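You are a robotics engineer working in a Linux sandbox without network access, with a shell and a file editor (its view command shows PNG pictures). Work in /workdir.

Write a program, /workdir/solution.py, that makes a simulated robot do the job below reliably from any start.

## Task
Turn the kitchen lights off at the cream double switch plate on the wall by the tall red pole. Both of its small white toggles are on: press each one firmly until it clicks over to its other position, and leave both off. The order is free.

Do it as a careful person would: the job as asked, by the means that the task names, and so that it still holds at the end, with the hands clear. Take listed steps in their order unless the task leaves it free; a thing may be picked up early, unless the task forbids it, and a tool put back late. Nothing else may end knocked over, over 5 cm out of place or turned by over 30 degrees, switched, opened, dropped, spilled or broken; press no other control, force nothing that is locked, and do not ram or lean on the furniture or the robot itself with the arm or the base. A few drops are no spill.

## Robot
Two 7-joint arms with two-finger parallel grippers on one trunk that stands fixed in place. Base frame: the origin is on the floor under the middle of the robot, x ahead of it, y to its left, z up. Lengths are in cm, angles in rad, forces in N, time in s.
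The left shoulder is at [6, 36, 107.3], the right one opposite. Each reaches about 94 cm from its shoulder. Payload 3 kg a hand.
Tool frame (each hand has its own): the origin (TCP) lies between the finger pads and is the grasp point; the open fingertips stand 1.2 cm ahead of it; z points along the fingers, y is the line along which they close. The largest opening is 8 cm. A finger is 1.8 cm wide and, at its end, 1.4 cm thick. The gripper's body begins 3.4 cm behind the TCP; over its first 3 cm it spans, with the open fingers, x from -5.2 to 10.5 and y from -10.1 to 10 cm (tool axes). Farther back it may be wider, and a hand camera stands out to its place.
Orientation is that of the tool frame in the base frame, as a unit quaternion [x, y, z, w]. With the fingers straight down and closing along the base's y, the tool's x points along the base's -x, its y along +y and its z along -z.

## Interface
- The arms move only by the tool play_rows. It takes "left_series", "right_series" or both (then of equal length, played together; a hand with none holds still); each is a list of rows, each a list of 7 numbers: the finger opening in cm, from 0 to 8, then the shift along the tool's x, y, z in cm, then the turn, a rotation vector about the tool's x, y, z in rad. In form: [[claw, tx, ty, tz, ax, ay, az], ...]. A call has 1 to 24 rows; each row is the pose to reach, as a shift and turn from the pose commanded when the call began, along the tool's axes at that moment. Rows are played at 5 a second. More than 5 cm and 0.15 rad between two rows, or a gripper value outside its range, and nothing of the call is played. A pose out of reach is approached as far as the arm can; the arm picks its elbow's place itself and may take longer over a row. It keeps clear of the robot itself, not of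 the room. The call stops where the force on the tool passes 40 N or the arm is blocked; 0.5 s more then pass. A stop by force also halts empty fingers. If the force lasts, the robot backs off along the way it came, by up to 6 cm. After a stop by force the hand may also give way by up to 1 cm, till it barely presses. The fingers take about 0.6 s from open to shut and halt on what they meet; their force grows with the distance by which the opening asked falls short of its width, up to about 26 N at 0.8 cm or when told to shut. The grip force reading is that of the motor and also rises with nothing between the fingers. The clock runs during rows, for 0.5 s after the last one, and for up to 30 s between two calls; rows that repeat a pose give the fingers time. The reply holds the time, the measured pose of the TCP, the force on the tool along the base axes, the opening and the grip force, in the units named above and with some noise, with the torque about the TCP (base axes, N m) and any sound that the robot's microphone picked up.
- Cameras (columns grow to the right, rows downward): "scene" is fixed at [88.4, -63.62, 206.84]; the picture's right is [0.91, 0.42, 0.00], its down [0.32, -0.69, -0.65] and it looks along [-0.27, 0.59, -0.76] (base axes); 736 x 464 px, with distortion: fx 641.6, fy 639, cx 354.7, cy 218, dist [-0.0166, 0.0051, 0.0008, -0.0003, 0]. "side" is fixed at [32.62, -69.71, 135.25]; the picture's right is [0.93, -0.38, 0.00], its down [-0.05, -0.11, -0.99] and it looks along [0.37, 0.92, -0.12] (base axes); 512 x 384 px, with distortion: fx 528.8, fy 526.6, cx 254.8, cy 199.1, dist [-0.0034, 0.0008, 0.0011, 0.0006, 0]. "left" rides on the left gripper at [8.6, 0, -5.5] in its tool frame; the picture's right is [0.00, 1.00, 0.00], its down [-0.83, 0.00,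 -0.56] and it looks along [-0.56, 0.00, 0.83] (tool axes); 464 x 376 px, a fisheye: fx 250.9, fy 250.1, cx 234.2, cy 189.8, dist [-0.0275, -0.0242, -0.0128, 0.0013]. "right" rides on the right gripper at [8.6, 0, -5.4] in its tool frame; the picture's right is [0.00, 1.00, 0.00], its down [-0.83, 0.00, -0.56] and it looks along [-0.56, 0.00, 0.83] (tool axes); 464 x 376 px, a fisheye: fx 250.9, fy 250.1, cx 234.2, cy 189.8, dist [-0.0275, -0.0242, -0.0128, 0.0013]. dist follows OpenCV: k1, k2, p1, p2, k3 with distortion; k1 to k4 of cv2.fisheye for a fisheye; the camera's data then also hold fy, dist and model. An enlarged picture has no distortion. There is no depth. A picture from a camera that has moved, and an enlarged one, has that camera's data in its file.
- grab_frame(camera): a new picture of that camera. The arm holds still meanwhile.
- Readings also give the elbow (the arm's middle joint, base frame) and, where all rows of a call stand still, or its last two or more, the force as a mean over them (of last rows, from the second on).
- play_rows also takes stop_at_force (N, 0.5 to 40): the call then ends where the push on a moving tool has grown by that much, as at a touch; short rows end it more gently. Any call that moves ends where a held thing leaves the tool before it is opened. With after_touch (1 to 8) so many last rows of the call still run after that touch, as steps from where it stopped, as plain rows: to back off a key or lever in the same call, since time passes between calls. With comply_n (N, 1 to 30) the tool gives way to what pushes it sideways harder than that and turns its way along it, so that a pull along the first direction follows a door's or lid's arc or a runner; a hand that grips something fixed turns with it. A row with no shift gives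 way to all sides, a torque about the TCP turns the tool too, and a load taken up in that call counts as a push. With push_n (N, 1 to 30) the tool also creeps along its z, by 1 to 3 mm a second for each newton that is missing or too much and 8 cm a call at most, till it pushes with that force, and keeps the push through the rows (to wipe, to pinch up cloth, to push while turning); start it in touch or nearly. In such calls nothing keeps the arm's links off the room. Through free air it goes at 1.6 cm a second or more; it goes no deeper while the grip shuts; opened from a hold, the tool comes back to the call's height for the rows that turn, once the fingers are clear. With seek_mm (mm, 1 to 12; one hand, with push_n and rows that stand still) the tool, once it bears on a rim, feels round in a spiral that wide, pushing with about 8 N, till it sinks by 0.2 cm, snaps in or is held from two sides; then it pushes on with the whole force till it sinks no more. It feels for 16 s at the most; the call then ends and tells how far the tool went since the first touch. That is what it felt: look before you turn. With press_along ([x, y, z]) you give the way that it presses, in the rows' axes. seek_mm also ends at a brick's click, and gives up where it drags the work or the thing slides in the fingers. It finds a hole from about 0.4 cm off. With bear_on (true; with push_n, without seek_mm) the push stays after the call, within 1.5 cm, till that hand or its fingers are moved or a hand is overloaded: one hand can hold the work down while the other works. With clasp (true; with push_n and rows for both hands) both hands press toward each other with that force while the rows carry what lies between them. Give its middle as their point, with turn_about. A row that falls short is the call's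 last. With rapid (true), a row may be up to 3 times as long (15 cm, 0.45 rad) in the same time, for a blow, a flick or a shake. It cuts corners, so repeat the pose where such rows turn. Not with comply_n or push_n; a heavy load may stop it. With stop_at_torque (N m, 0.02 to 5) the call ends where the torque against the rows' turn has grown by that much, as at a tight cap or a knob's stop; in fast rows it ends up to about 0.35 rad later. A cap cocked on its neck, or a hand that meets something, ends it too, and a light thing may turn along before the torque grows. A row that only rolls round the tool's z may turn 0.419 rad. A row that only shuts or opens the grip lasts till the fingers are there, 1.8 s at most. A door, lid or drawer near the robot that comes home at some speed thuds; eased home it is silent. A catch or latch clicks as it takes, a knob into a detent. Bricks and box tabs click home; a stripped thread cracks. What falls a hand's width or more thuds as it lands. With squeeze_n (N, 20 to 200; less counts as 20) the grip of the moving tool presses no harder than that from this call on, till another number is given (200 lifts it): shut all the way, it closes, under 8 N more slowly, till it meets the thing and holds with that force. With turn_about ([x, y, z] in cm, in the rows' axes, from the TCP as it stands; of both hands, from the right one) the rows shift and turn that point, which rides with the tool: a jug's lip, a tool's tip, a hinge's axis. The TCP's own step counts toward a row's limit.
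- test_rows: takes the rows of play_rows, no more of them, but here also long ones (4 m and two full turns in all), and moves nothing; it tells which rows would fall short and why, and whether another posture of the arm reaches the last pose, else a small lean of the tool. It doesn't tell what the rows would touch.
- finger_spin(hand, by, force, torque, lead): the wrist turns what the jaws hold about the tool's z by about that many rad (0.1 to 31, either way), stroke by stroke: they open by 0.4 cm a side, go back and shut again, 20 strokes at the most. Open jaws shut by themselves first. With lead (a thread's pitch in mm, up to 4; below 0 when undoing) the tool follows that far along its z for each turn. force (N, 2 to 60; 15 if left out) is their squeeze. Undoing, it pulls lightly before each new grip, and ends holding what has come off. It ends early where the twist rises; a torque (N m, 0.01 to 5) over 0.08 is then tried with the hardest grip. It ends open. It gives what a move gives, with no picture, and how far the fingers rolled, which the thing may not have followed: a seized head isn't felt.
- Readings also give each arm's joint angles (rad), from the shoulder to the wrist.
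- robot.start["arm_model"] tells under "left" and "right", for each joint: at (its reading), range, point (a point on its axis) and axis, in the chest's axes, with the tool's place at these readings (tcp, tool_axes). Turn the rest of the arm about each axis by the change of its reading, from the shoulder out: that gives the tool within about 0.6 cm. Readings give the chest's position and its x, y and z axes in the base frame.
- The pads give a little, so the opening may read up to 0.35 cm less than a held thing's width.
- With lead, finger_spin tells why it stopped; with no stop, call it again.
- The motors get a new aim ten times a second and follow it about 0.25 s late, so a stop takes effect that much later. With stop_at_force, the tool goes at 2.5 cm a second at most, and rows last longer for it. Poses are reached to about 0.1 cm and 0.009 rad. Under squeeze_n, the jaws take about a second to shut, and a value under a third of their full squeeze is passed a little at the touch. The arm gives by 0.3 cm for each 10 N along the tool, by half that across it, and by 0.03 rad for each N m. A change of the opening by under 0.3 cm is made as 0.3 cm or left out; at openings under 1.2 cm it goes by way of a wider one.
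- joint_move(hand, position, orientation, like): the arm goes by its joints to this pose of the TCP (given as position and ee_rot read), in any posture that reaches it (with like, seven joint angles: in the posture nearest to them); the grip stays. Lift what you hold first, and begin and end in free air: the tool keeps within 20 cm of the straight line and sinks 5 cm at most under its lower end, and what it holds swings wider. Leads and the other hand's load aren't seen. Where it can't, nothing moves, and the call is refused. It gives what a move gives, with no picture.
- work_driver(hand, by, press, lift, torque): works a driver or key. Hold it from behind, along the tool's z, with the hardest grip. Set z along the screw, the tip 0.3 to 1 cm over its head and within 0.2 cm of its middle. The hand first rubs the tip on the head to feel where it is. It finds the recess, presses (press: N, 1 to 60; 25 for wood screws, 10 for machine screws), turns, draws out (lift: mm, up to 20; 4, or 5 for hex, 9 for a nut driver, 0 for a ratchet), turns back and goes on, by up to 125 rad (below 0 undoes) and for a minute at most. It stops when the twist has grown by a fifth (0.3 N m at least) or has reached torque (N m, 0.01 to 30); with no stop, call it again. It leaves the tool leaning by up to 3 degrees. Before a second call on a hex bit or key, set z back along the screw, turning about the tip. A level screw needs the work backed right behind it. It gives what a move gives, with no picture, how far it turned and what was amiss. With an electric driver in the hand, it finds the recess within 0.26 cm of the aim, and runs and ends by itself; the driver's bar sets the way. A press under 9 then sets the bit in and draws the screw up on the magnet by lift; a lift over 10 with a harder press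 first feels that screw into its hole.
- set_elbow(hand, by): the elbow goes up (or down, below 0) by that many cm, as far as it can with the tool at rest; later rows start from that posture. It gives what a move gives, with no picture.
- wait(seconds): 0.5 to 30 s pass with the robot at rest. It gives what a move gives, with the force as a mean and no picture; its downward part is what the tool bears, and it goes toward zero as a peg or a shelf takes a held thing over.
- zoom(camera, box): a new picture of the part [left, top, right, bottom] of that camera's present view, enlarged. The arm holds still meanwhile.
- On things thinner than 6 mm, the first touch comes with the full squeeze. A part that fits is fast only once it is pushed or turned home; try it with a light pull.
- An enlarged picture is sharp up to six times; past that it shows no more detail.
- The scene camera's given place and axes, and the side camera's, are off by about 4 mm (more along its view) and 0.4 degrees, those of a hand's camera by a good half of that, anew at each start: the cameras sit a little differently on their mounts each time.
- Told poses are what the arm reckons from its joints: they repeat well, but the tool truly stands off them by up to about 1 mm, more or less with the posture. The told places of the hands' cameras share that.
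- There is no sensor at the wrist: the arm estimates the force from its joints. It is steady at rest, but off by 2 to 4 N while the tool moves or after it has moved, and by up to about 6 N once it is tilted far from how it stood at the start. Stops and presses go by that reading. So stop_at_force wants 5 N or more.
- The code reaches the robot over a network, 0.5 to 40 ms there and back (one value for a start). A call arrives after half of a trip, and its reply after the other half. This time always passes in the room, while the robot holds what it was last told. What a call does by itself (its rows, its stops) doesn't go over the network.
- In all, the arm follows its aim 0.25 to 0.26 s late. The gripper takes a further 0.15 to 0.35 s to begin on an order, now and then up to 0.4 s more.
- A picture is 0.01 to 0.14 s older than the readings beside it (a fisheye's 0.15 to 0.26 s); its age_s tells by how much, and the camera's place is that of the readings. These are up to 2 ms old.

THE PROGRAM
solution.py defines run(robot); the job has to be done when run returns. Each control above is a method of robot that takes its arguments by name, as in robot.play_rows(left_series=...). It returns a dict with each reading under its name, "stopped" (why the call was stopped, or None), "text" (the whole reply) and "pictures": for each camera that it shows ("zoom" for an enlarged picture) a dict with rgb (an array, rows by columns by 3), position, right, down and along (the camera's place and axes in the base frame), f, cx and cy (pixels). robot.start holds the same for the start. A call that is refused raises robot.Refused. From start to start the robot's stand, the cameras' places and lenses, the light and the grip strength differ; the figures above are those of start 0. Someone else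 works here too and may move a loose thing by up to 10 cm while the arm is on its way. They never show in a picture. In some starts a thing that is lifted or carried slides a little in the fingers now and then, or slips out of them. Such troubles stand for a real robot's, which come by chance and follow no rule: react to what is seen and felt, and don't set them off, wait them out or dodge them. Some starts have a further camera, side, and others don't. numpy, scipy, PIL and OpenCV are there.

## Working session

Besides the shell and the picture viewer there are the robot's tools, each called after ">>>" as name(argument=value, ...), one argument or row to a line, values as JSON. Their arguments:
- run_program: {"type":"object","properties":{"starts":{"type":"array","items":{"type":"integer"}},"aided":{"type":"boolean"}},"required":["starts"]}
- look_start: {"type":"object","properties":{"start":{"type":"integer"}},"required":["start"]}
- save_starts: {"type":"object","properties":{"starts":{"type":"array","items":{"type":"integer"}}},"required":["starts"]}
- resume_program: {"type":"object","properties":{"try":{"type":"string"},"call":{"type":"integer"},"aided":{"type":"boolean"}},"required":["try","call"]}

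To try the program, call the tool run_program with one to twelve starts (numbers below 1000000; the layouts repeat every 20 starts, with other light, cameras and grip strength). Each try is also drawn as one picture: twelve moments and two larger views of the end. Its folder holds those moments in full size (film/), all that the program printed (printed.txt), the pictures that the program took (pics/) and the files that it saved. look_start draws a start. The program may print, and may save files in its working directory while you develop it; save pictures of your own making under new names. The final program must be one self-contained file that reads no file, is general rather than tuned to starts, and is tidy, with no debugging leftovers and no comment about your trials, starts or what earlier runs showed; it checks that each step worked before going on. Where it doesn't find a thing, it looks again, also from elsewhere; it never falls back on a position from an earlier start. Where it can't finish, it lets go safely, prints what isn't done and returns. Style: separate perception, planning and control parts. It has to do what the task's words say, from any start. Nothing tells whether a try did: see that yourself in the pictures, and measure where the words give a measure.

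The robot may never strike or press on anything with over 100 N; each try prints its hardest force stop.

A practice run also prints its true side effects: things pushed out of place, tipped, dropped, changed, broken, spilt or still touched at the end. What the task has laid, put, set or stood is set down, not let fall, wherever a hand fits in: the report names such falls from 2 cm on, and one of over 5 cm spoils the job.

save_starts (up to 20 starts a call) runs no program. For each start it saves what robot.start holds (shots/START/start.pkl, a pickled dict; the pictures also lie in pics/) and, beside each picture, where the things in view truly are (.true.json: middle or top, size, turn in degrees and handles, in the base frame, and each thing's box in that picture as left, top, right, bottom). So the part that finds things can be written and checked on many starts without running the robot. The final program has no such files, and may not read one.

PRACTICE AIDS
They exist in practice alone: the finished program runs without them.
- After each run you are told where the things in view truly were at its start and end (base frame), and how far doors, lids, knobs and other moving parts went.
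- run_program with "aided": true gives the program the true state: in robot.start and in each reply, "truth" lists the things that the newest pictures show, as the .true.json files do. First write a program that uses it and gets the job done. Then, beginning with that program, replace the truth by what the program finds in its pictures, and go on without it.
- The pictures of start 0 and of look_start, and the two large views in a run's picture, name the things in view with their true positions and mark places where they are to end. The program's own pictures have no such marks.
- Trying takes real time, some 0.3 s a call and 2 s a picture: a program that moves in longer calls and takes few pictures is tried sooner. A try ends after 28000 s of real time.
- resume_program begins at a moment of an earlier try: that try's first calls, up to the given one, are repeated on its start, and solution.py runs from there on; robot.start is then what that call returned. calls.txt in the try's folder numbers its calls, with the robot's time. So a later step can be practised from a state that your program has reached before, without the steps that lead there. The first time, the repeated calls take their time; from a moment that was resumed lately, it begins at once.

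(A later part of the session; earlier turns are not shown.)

View /workdir/dev/sheet_scene.png

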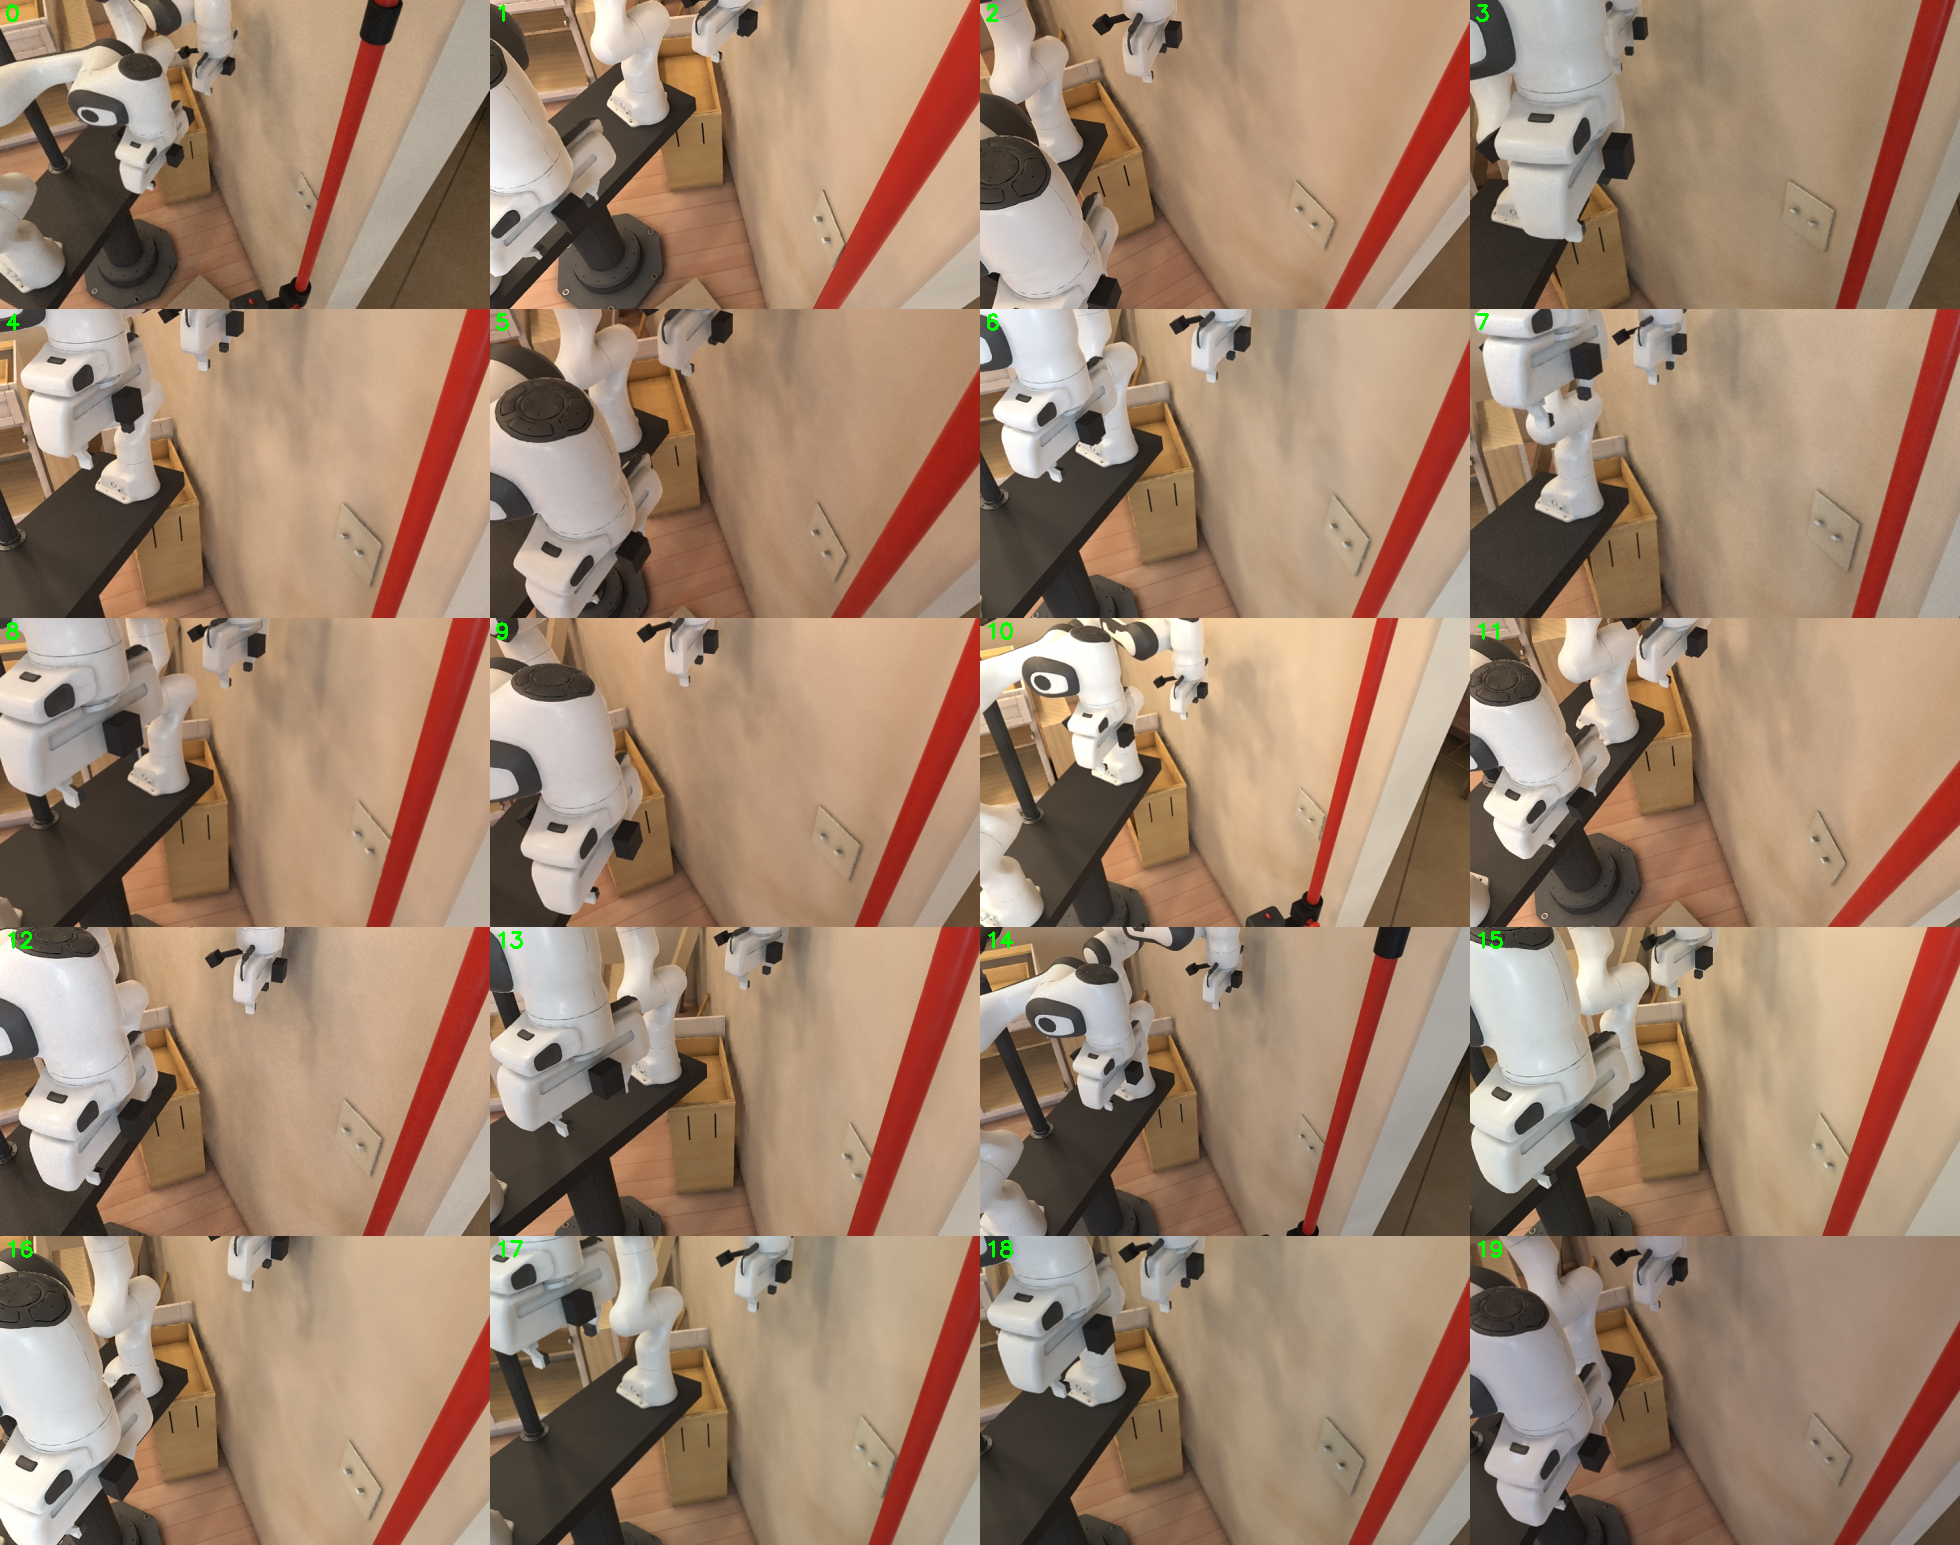

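View /workdir/dev/sheet_side.png

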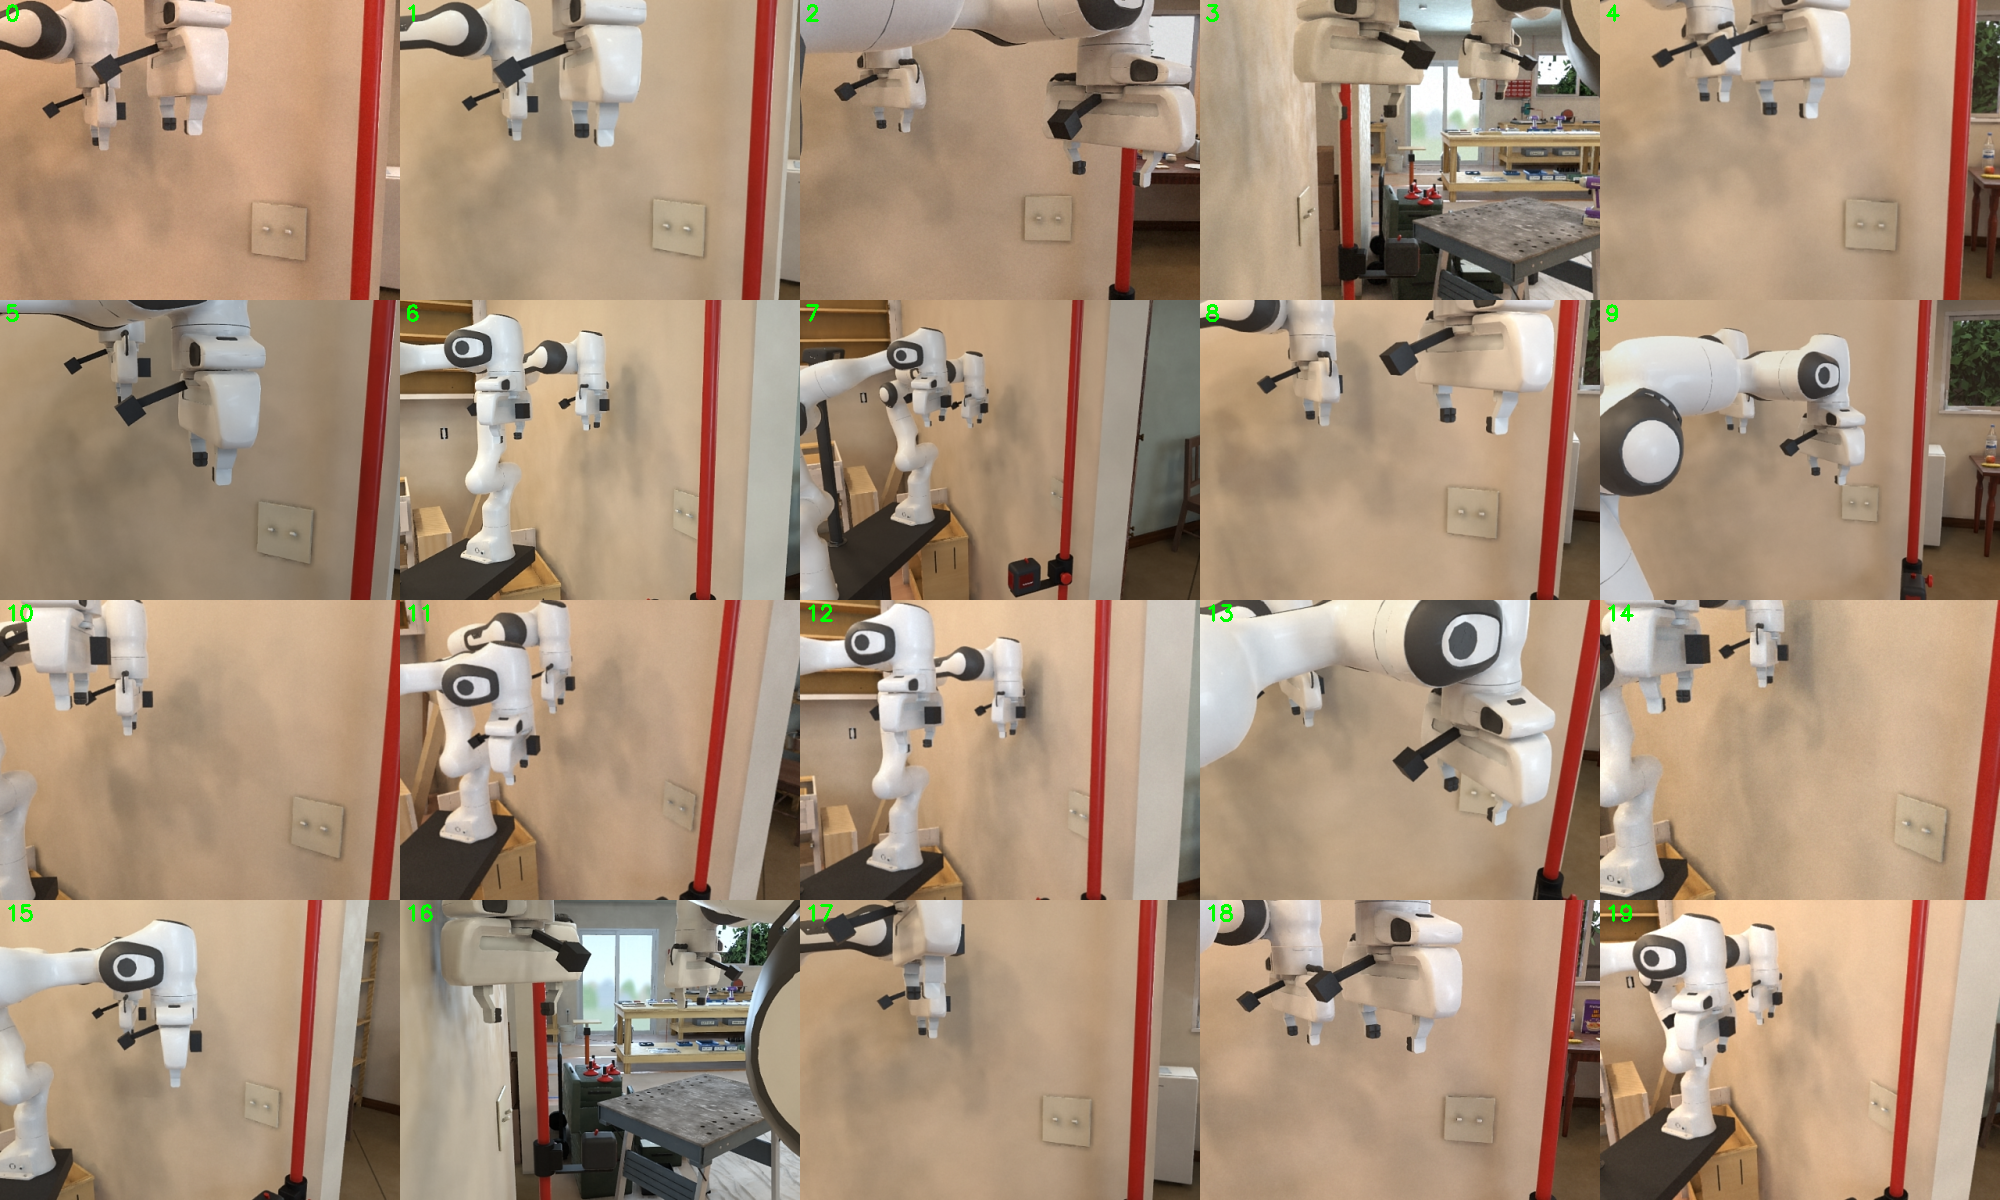

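View /workdir/dev/sheet_left.png

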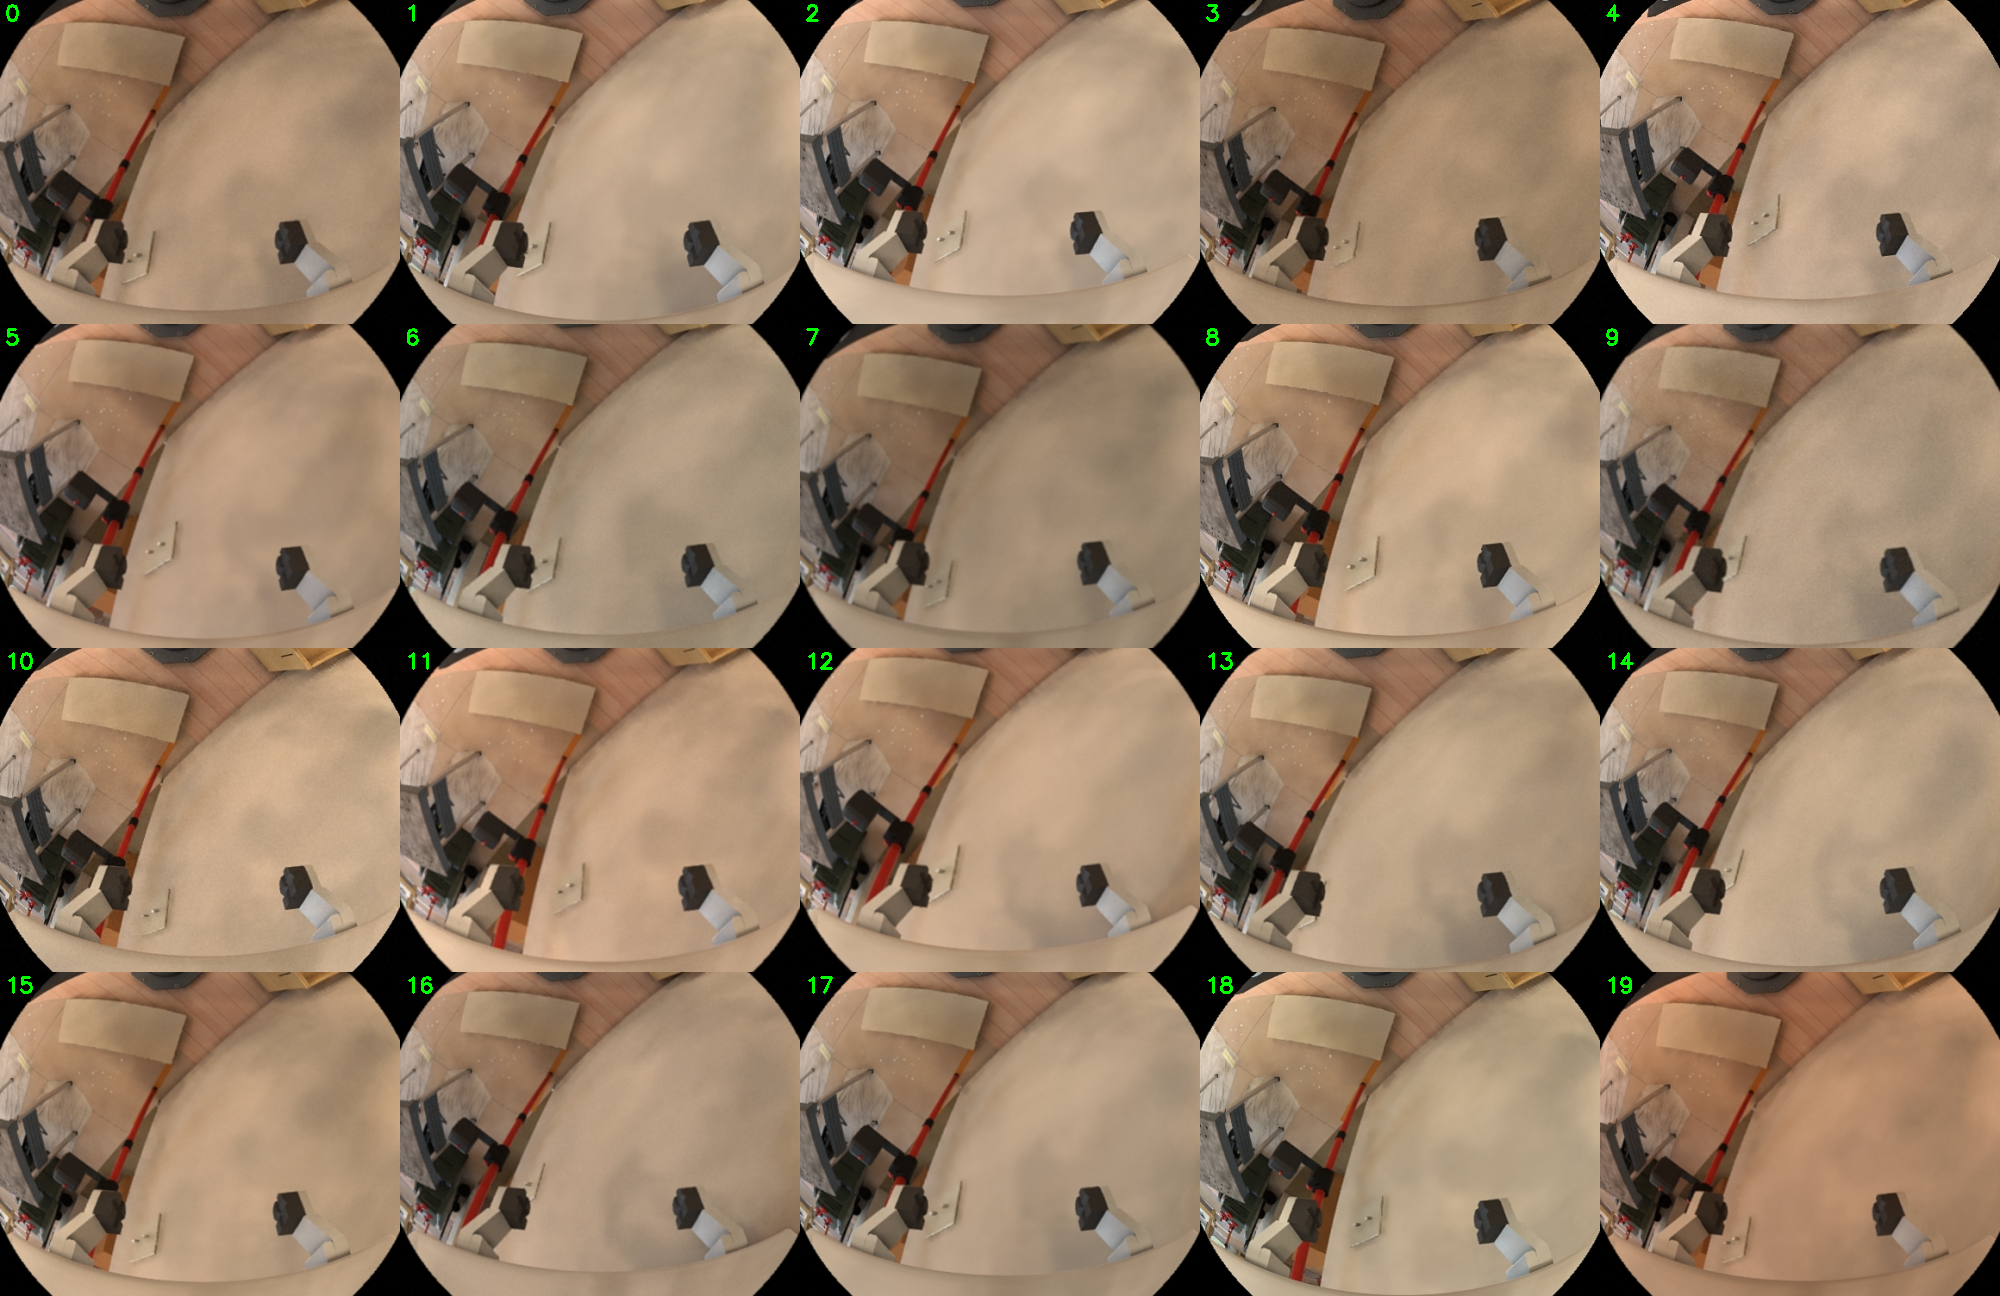

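View /workdir/dev/sheet_right.png

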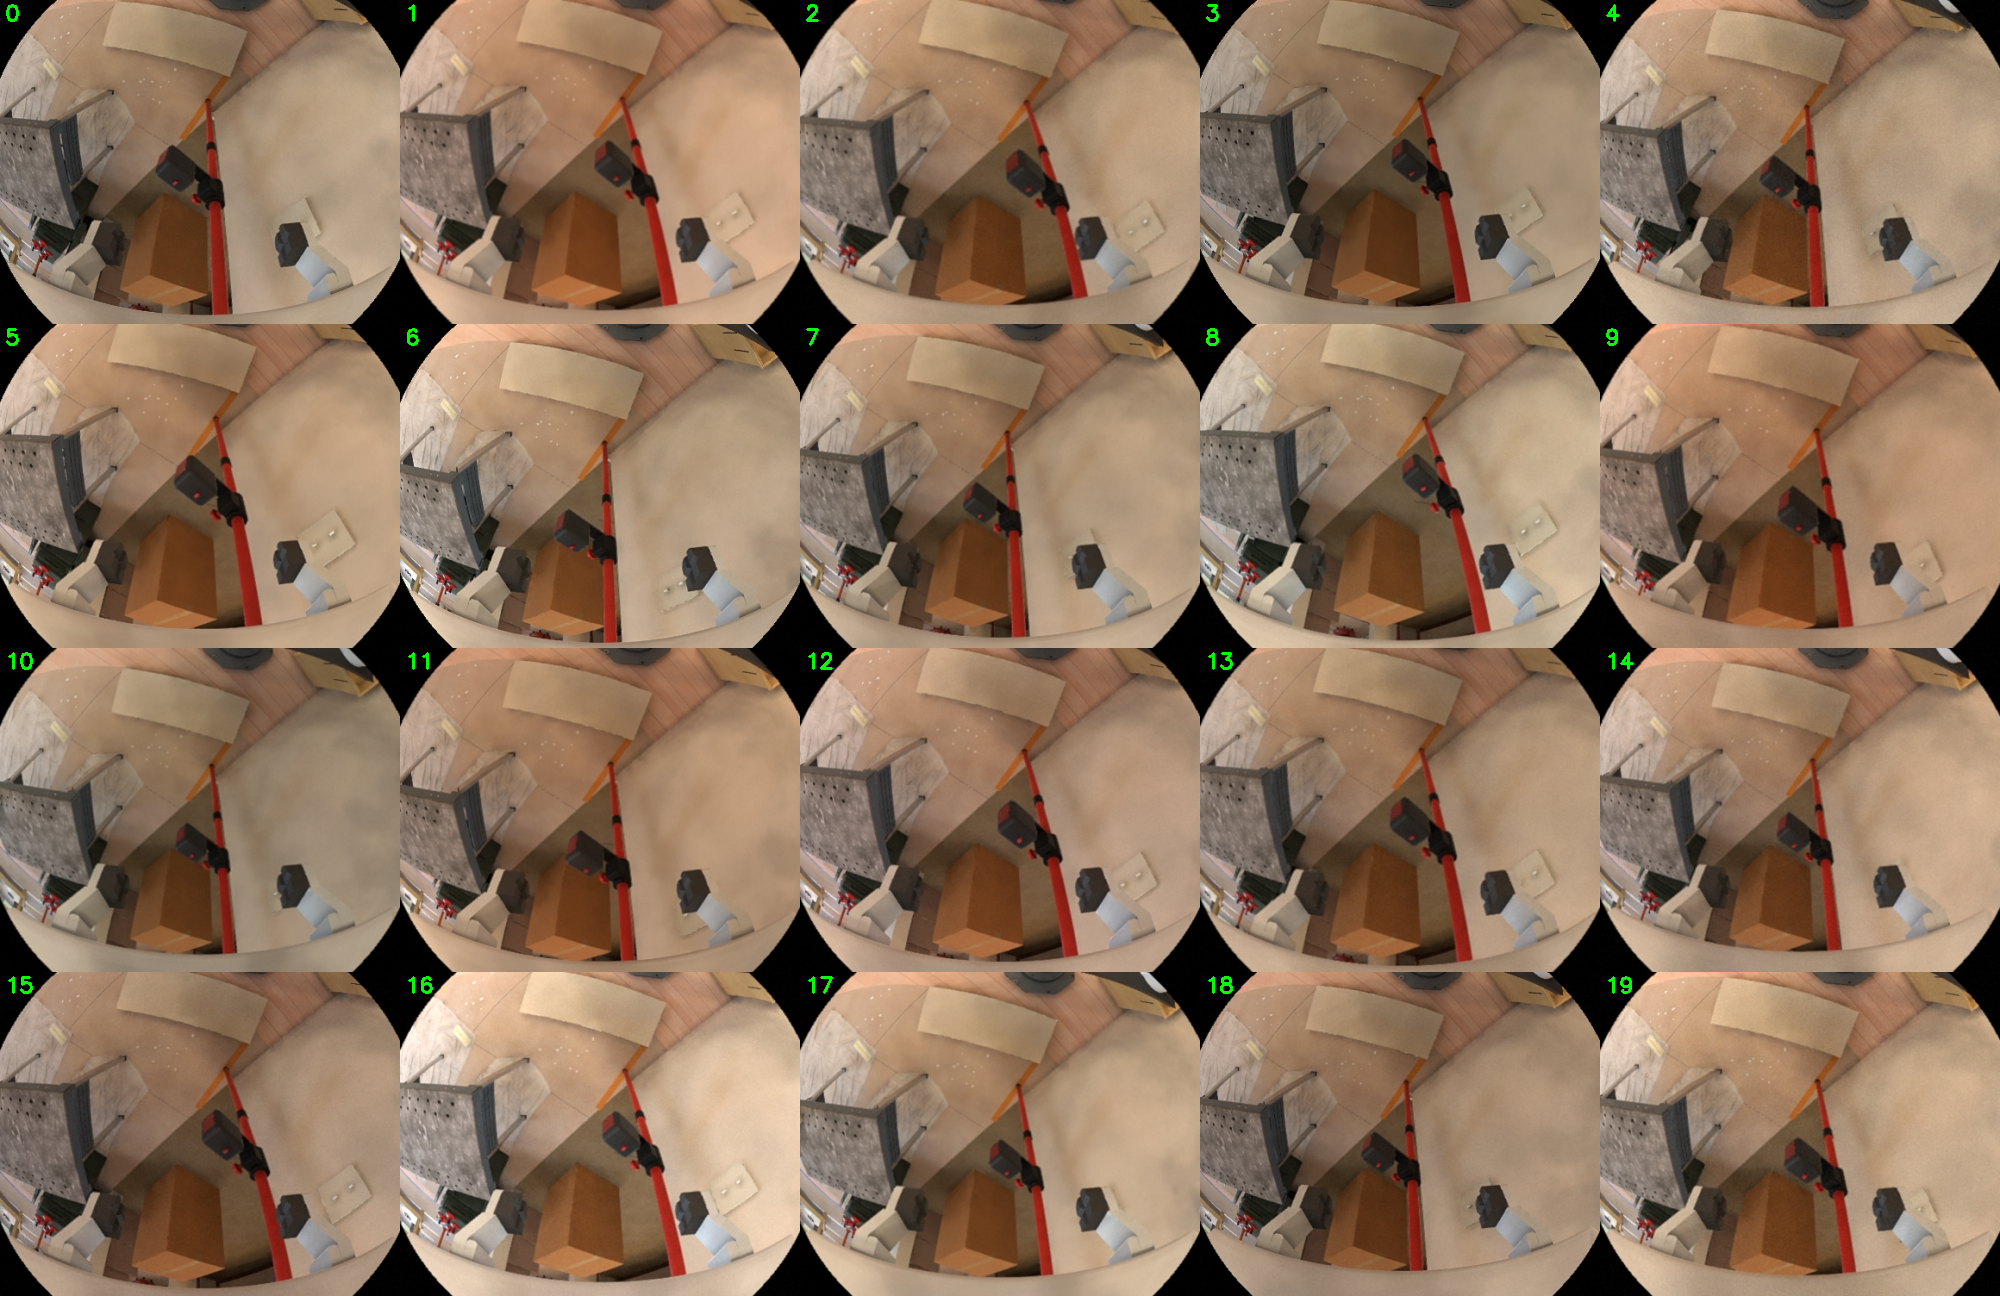

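```bash
cd /workdir; cat > dev/truth.py <<'E'
import pickle,json,numpy as np,glob
def load(s):
    d=pickle.load(open(f'/workdir/shots/{s}/start.pkl','rb'))
    T={}
    for c in d['pictures']:
        for t in json.load(open(f'/workdir/shots/{s}/pics/000_{c}.true.json'))['things']:
            T[t['name']]=t
    return d,T
if __name__=='__main__':
  for s in range(20):
    d,T=load(s)
    print(s,'L',d['left_position'],'R',d['right_position'],'chest',d['chest position'])
    for n,t in T.items(): print('    ',n,t['pivot'],t.get('handles'),t['axis'],round(np.degrees(np.arctan2(-t['axis'][0],t['axis'][1]))),t['now'],t['shut_open'])
E
python3 dev/truth.py
```

```text
0 L [45.56, 16.53, 127.74] R [50.48, -19.41, 132.96] chest [0.01, -0.01, 107.29]
     front kitchen light switch [77.9, 3.3, 109.0] [[76.9, 2.4, 109.6]] [-0.71, 0.71, 0.0] 45 25.0 [-25.0, 25.0]
     back kitchen light switch [81.1, 0.1, 109.0] [[80.2, -0.9, 109.6]] [-0.71, 0.71, 0.0] 45 25.0 [-25.0, 25.0]
     laser switch [75.7, -25.5, 96.5] [[75.3, -25.9, 97.7]] [-0.71, 0.71, 0.0] 45 -25.0 [-25.0, 25.0]
1 L [46.85, 24.69, 129.32] R [51.31, -22.45, 133.31] chest [0.0, -0.0, 107.3]
     front kitchen light switch [77.9, 10.4, 109.0] [[76.9, 9.5, 109.6]] [-0.71, 0.71, 0.0] 45 25.0 [-25.0, 25.0]
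     back kitchen light switch [81.1, 7.1, 109.0] [[80.2, 6.2, 109.6]] [-0.71, 0.71, 0.0] 45 25.0 [-25.0, 25.0]
2 L [52.64, 14.49, 133.56] R [57.57, -32.32, 130.4] chest [0.01, -0.01, 107.3]
     front kitchen light switch [84.9, 3.3, 109.0] [[84.0, 2.4, 109.6]] [-0.71, 0.71, 0.0] 45 25.0 [-25.0, 25.0]
     back kitchen light switch [88.2, 0.1, 109.0] [[87.3, -0.9, 109.6]] [-0.71, 0.71, 0.0] 45 25.0 [-25.0, 25.0]
     laser switch [82.8, -25.5, 96.5] [[82.4, -25.9, 97.7]] [-0.71, 0.71, 0.0] 45 -25.0 [-25.0, 25.0]
3 L [43.98, 20.51, 134.75] R [53.27, -25.05, 136.96] chest [-0.01, -0.0, 107.31]
     front kitchen light switch [81.4, 6.9, 109.0] [[80.5, 5.9, 109.6]] [-0.71, 0.71, 0.0] 45 25.0 [-25.0, 25.0]
     back kitchen light switch [84.6, 3.6, 109.0] [[83.7, 2.7, 109.6]] [-0.71, 0.71, 0.0] 45 25.0 [-25.0, 25.0]
4 L [47.05, 11.54, 138.11] R [44.68, -18.94, 136.6] chest [-0.01, -0.0, 107.29]
     front kitchen light switch [77.9, 3.3, 109.0] [[76.9, 2.4, 109.6]] [-0.71, 0.71, 0.0] 45 25.0 [-25.0, 25.0]
     back kitchen light switch [81.1, 0.1, 109.0] [[80.2, -0.9, 109.6]] [-0.71, 0.71, 0.0] 45 25.0 [-25.0, 25.0]
5 L [48.97, 18.94, 135.72] R [56.04, -17.8, 130.14] chest [0.0, -0.01, 107.3]
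     front kitchen light switch [77.9, 10.4, 109.0] [[76.9, 9.5, 109.6]] [-0.71, 0.71, 0.0] 45 25.0 [-25.0, 25.0]
     back kitchen light switch [81.1, 7.1, 109.0] [[80.2, 6.2, 109.6]] [-0.71, 0.71, 0.0] 45 25.0 [-25.0, 25.0]
     line laser [75.0, -19.2, 87.1] [[75.0, -19.2, 93.0]] [0.0, 0.0, 1.0] 0 0.0 [-80.0, 60.0]
6 L [55.16, 15.8, 131.1] R [45.26, -17.48, 130.48] chest [-0.01, -0.01, 107.31]
     front kitchen light switch [84.9, 3.3, 109.0] [[84.0, 2.4, 109.6]] [-0.71, 0.71, 0.0] 45 25.0 [-25.0, 25.0]
     back kitchen light switch [88.2, 0.1, 109.0] [[87.3, -0.9, 109.6]] [-0.71, 0.71, 0.0] 45 25.0 [-25.0, 25.0]
7 L [43.27, 22.0, 130.03] R [45.73, -16.31, 138.65] chest [0.0, 0.02, 107.3]
     front kitchen light switch [81.4, 6.9, 109.0] [[80.5, 5.9, 109.6]] [-0.71, 0.71, 0.0] 45 25.0 [-25.0, 25.0]
     back kitchen light switch [84.6, 3.6, 109.0] [[83.7, 2.7, 109.6]] [-0.71, 0.71, 0.0] 45 25.0 [-25.0, 25.0]
8 L [47.13, 11.3, 132.36] R [53.0, -31.38, 136.77] chest [-0.01, 0.0, 107.29]
     front kitchen light switch [77.9, 3.3, 109.0] [[76.9, 2.4, 109.6]] [-0.71, 0.71, 0.0] 45 25.0 [-25.0, 25.0]
     back kitchen light switch [81.1, 0.1, 109.0] [[80.2, -0.9, 109.6]] [-0.71, 0.71, 0.0] 45 25.0 [-25.0, 25.0]
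9 L [45.83, 26.75, 133.58] R [48.01, -18.5, 127.89] chest [-0.01, 0.0, 107.28]
     front kitchen light switch [77.9, 10.4, 109.0] [[76.9, 9.5, 109.6]] [-0.71, 0.71, 0.0] 45 25.0 [-25.0, 25.0]
     back kitchen light switch [81.1, 7.1, 109.0] [[80.2, 6.2, 109.6]] [-0.71, 0.71, 0.0] 45 25.0 [-25.0, 25.0]
     laser switch [75.7, -18.5, 96.5] [[75.3, -18.8, 97.7]] [-0.71, 0.71, 0.0] 45 -25.0 [-25.0, 25.0]
10 L [46.43, 14.22, 129.49] R [42.85, -22.84, 138.23] chest [-0.0, 0.01, 107.3]
     front kitchen light switch [84.9, 3.3, 109.0] [[84.0, 2.4, 109.6]] [-0.71, 0.71, 0.0] 45 25.0 [-25.0, 25.0]
     back kitchen light switch [88.2, 0.1, 109.0] [[87.3, -0.9, 109.6]] [-0.71, 0.71, 0.0] 45 25.0 [-25.0, 25.0]
11 L [46.46, 13.87, 135.0] R [44.97, -18.27, 127.92] chest [0.01, -0.0, 107.31]
     front kitchen light switch [81.4, 6.9, 109.0] [[80.5, 5.9, 109.6]] [-0.71, 0.71, 0.0] 45 25.0 [-25.0, 25.0]
     back kitchen light switch [84.6, 3.6, 109.0] [[83.7, 2.7, 109.6]] [-0.71, 0.71, 0.0] 45 25.0 [-25.0, 25.0]
12 L [54.56, 21.64, 129.37] R [49.28, -23.1, 130.48] chest [-0.01, -0.0, 107.29]
     front kitchen light switch [77.9, 10.4, 109.0] [[76.9, 9.5, 109.6]] [-0.71, 0.71, 0.0] 45 25.0 [-25.0, 25.0]
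     back kitchen light switch [81.1, 7.1, 109.0] [[80.2, 6.2, 109.6]] [-0.71, 0.71, 0.0] 45 25.0 [-25.0, 25.0]
     laser switch [75.7, -18.5, 96.5] [[75.3, -18.8, 97.7]] [-0.71, 0.71, 0.0] 45 -25.0 [-25.0, 25.0]
13 L [50.94, 24.0, 128.11] R [57.71, -28.06, 130.54] chest [0.01, -0.01, 107.3]
     front kitchen light switch [84.9, 3.3, 109.0] [[84.0, 2.4, 109.6]] [-0.71, 0.71, 0.0] 45 25.0 [-25.0, 25.0]
     back kitchen light switch [88.2, 0.1, 109.0] [[87.3, -0.9, 109.6]] [-0.71, 0.71, 0.0] 45 25.0 [-25.0, 25.0]
     laser switch [82.8, -25.5, 96.5] [[82.4, -25.9, 97.7]] [-0.71, 0.71, 0.0] 45 -25.0 [-25.0, 25.0]
14 L [49.39, 24.52, 136.96] R [44.07, -20.2, 138.36] chest [-0.0, -0.01, 107.3]
     front kitchen light switch [81.4, 6.9, 109.0] [[80.5, 5.9, 109.6]] [-0.71, 0.71, 0.0] 45 25.0 [-25.0, 25.0]
     back kitchen light switch [84.6, 3.6, 109.0] [[83.7, 2.7, 109.6]] [-0.71, 0.71, 0.0] 45 25.0 [-25.0, 25.0]
15 L [44.58, 19.19, 127.68] R [58.0, -27.69, 129.71] chest [0.02, 0.02, 107.32]
     front kitchen light switch [81.4, 6.9, 109.0] [[80.5, 5.9, 109.6]] [-0.71, 0.71, 0.0] 45 25.0 [-25.0, 25.0]
     back kitchen light switch [84.6, 3.6, 109.0] [[83.7, 2.7, 109.6]] [-0.71, 0.71, 0.0] 45 25.0 [-25.0, 25.0]
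     laser switch [79.3, -22.0, 96.5] [[78.9, -22.4, 97.7]] [-0.71, 0.71, 0.0] 45 -25.0 [-25.0, 25.0]
     line laser [78.6, -22.7, 87.1] [[78.6, -22.7, 93.0]] [0.0, 0.0, 1.0] 0 0.0 [-80.0, 60.0]
16 L [53.07, 23.74, 136.79] R [55.04, -27.89, 134.08] chest [0.03, -0.0, 107.28]
     front kitchen light switch [81.4, 6.8, 109.0] [[80.5, 5.9, 109.6]] [-0.71, 0.71, 0.0] 45 25.0 [-25.0, 25.0]
     back kitchen light switch [84.6, 3.6, 109.0] [[83.7, 2.7, 109.6]] [-0.71, 0.71, 0.0] 45 25.0 [-25.0, 25.0]
     laser switch [79.3, -22.0, 96.5] [[78.9, -22.4, 97.7]] [-0.71, 0.71, 0.0] 45 -25.0 [-25.0, 25.0]
17 L [53.34, 18.3, 130.24] R [42.29, -23.87, 138.15] chest [-0.01, -0.01, 107.3]
     front kitchen light switch [81.4, 6.9, 109.0] [[80.5, 5.9, 109.6]] [-0.71, 0.71, 0.0] 45 25.0 [-25.0, 25.0]
     back kitchen light switch [84.6, 3.6, 109.0] [[83.7, 2.7, 109.6]] [-0.71, 0.71, 0.0] 45 25.0 [-25.0, 25.0]
18 L [46.5, 13.81, 132.94] R [45.94, -15.57, 137.84] chest [0.01, 0.01, 107.31]
     front kitchen light switch [81.4, 6.9, 109.0] [[80.5, 5.9, 109.6]] [-0.71, 0.71, 0.0] 45 25.0 [-25.0, 25.0]
     back kitchen light switch [84.6, 3.6, 109.0] [[83.7, 2.7, 109.6]] [-0.71, 0.71, 0.0] 45 25.0 [-25.0, 25.0]
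19 L [43.22, 21.98, 127.75] R [48.5, -23.45, 130.52] chest [0.01, -0.01, 107.3]
     front kitchen light switch [81.4, 6.8, 109.0] [[80.5, 5.9, 109.6]] [-0.71, 0.71, 0.0] 45 25.0 [-25.0, 25.0]
     back kitchen light switch [84.6, 3.6, 109.0] [[83.7, 2.7, 109.6]] [-0.71, 0.71, 0.0] 45 25.0 [-25.0, 25.0]
```

```bash
cd /workdir; cat > dev/crops.py <<'E'
import sys; sys.path.insert(0,'dev')
from truth import *
import cv2
for cam,h in (('scene',70),('side',60)):
    ims=[]
    for s in range(20):
        d,T=load(s); p=d['pictures'][cam]
        P=(np.array(T['front kitchen light switch']['pivot'])+T['back kitchen light switch']['pivot'])/2-p['position']
        u=p['cx']+p['f']*(P@p['right'])/(P@p['along']); v=p['cy']+p['f']*(P@p['down'])/(P@p['along'])
        im=cv2.getRectSubPix(np.ascontiguousarray(p['rgb'][...,::-1]),(2*h,2*h),(u,v))
        im=cv2.resize(im,(390,390),interpolation=cv2.INTER_CUBIC); cv2.putText(im,str(s),(5,20),0,.7,(0,255,0),2); ims.append(im)
    cv2.imwrite(f'dev/crop_{cam}.png',np.vstack([np.hstack(ims[i:i+5]) for i in range(0,20,5)]))
E
python3 dev/crops.py
```

```text
(no output)
```

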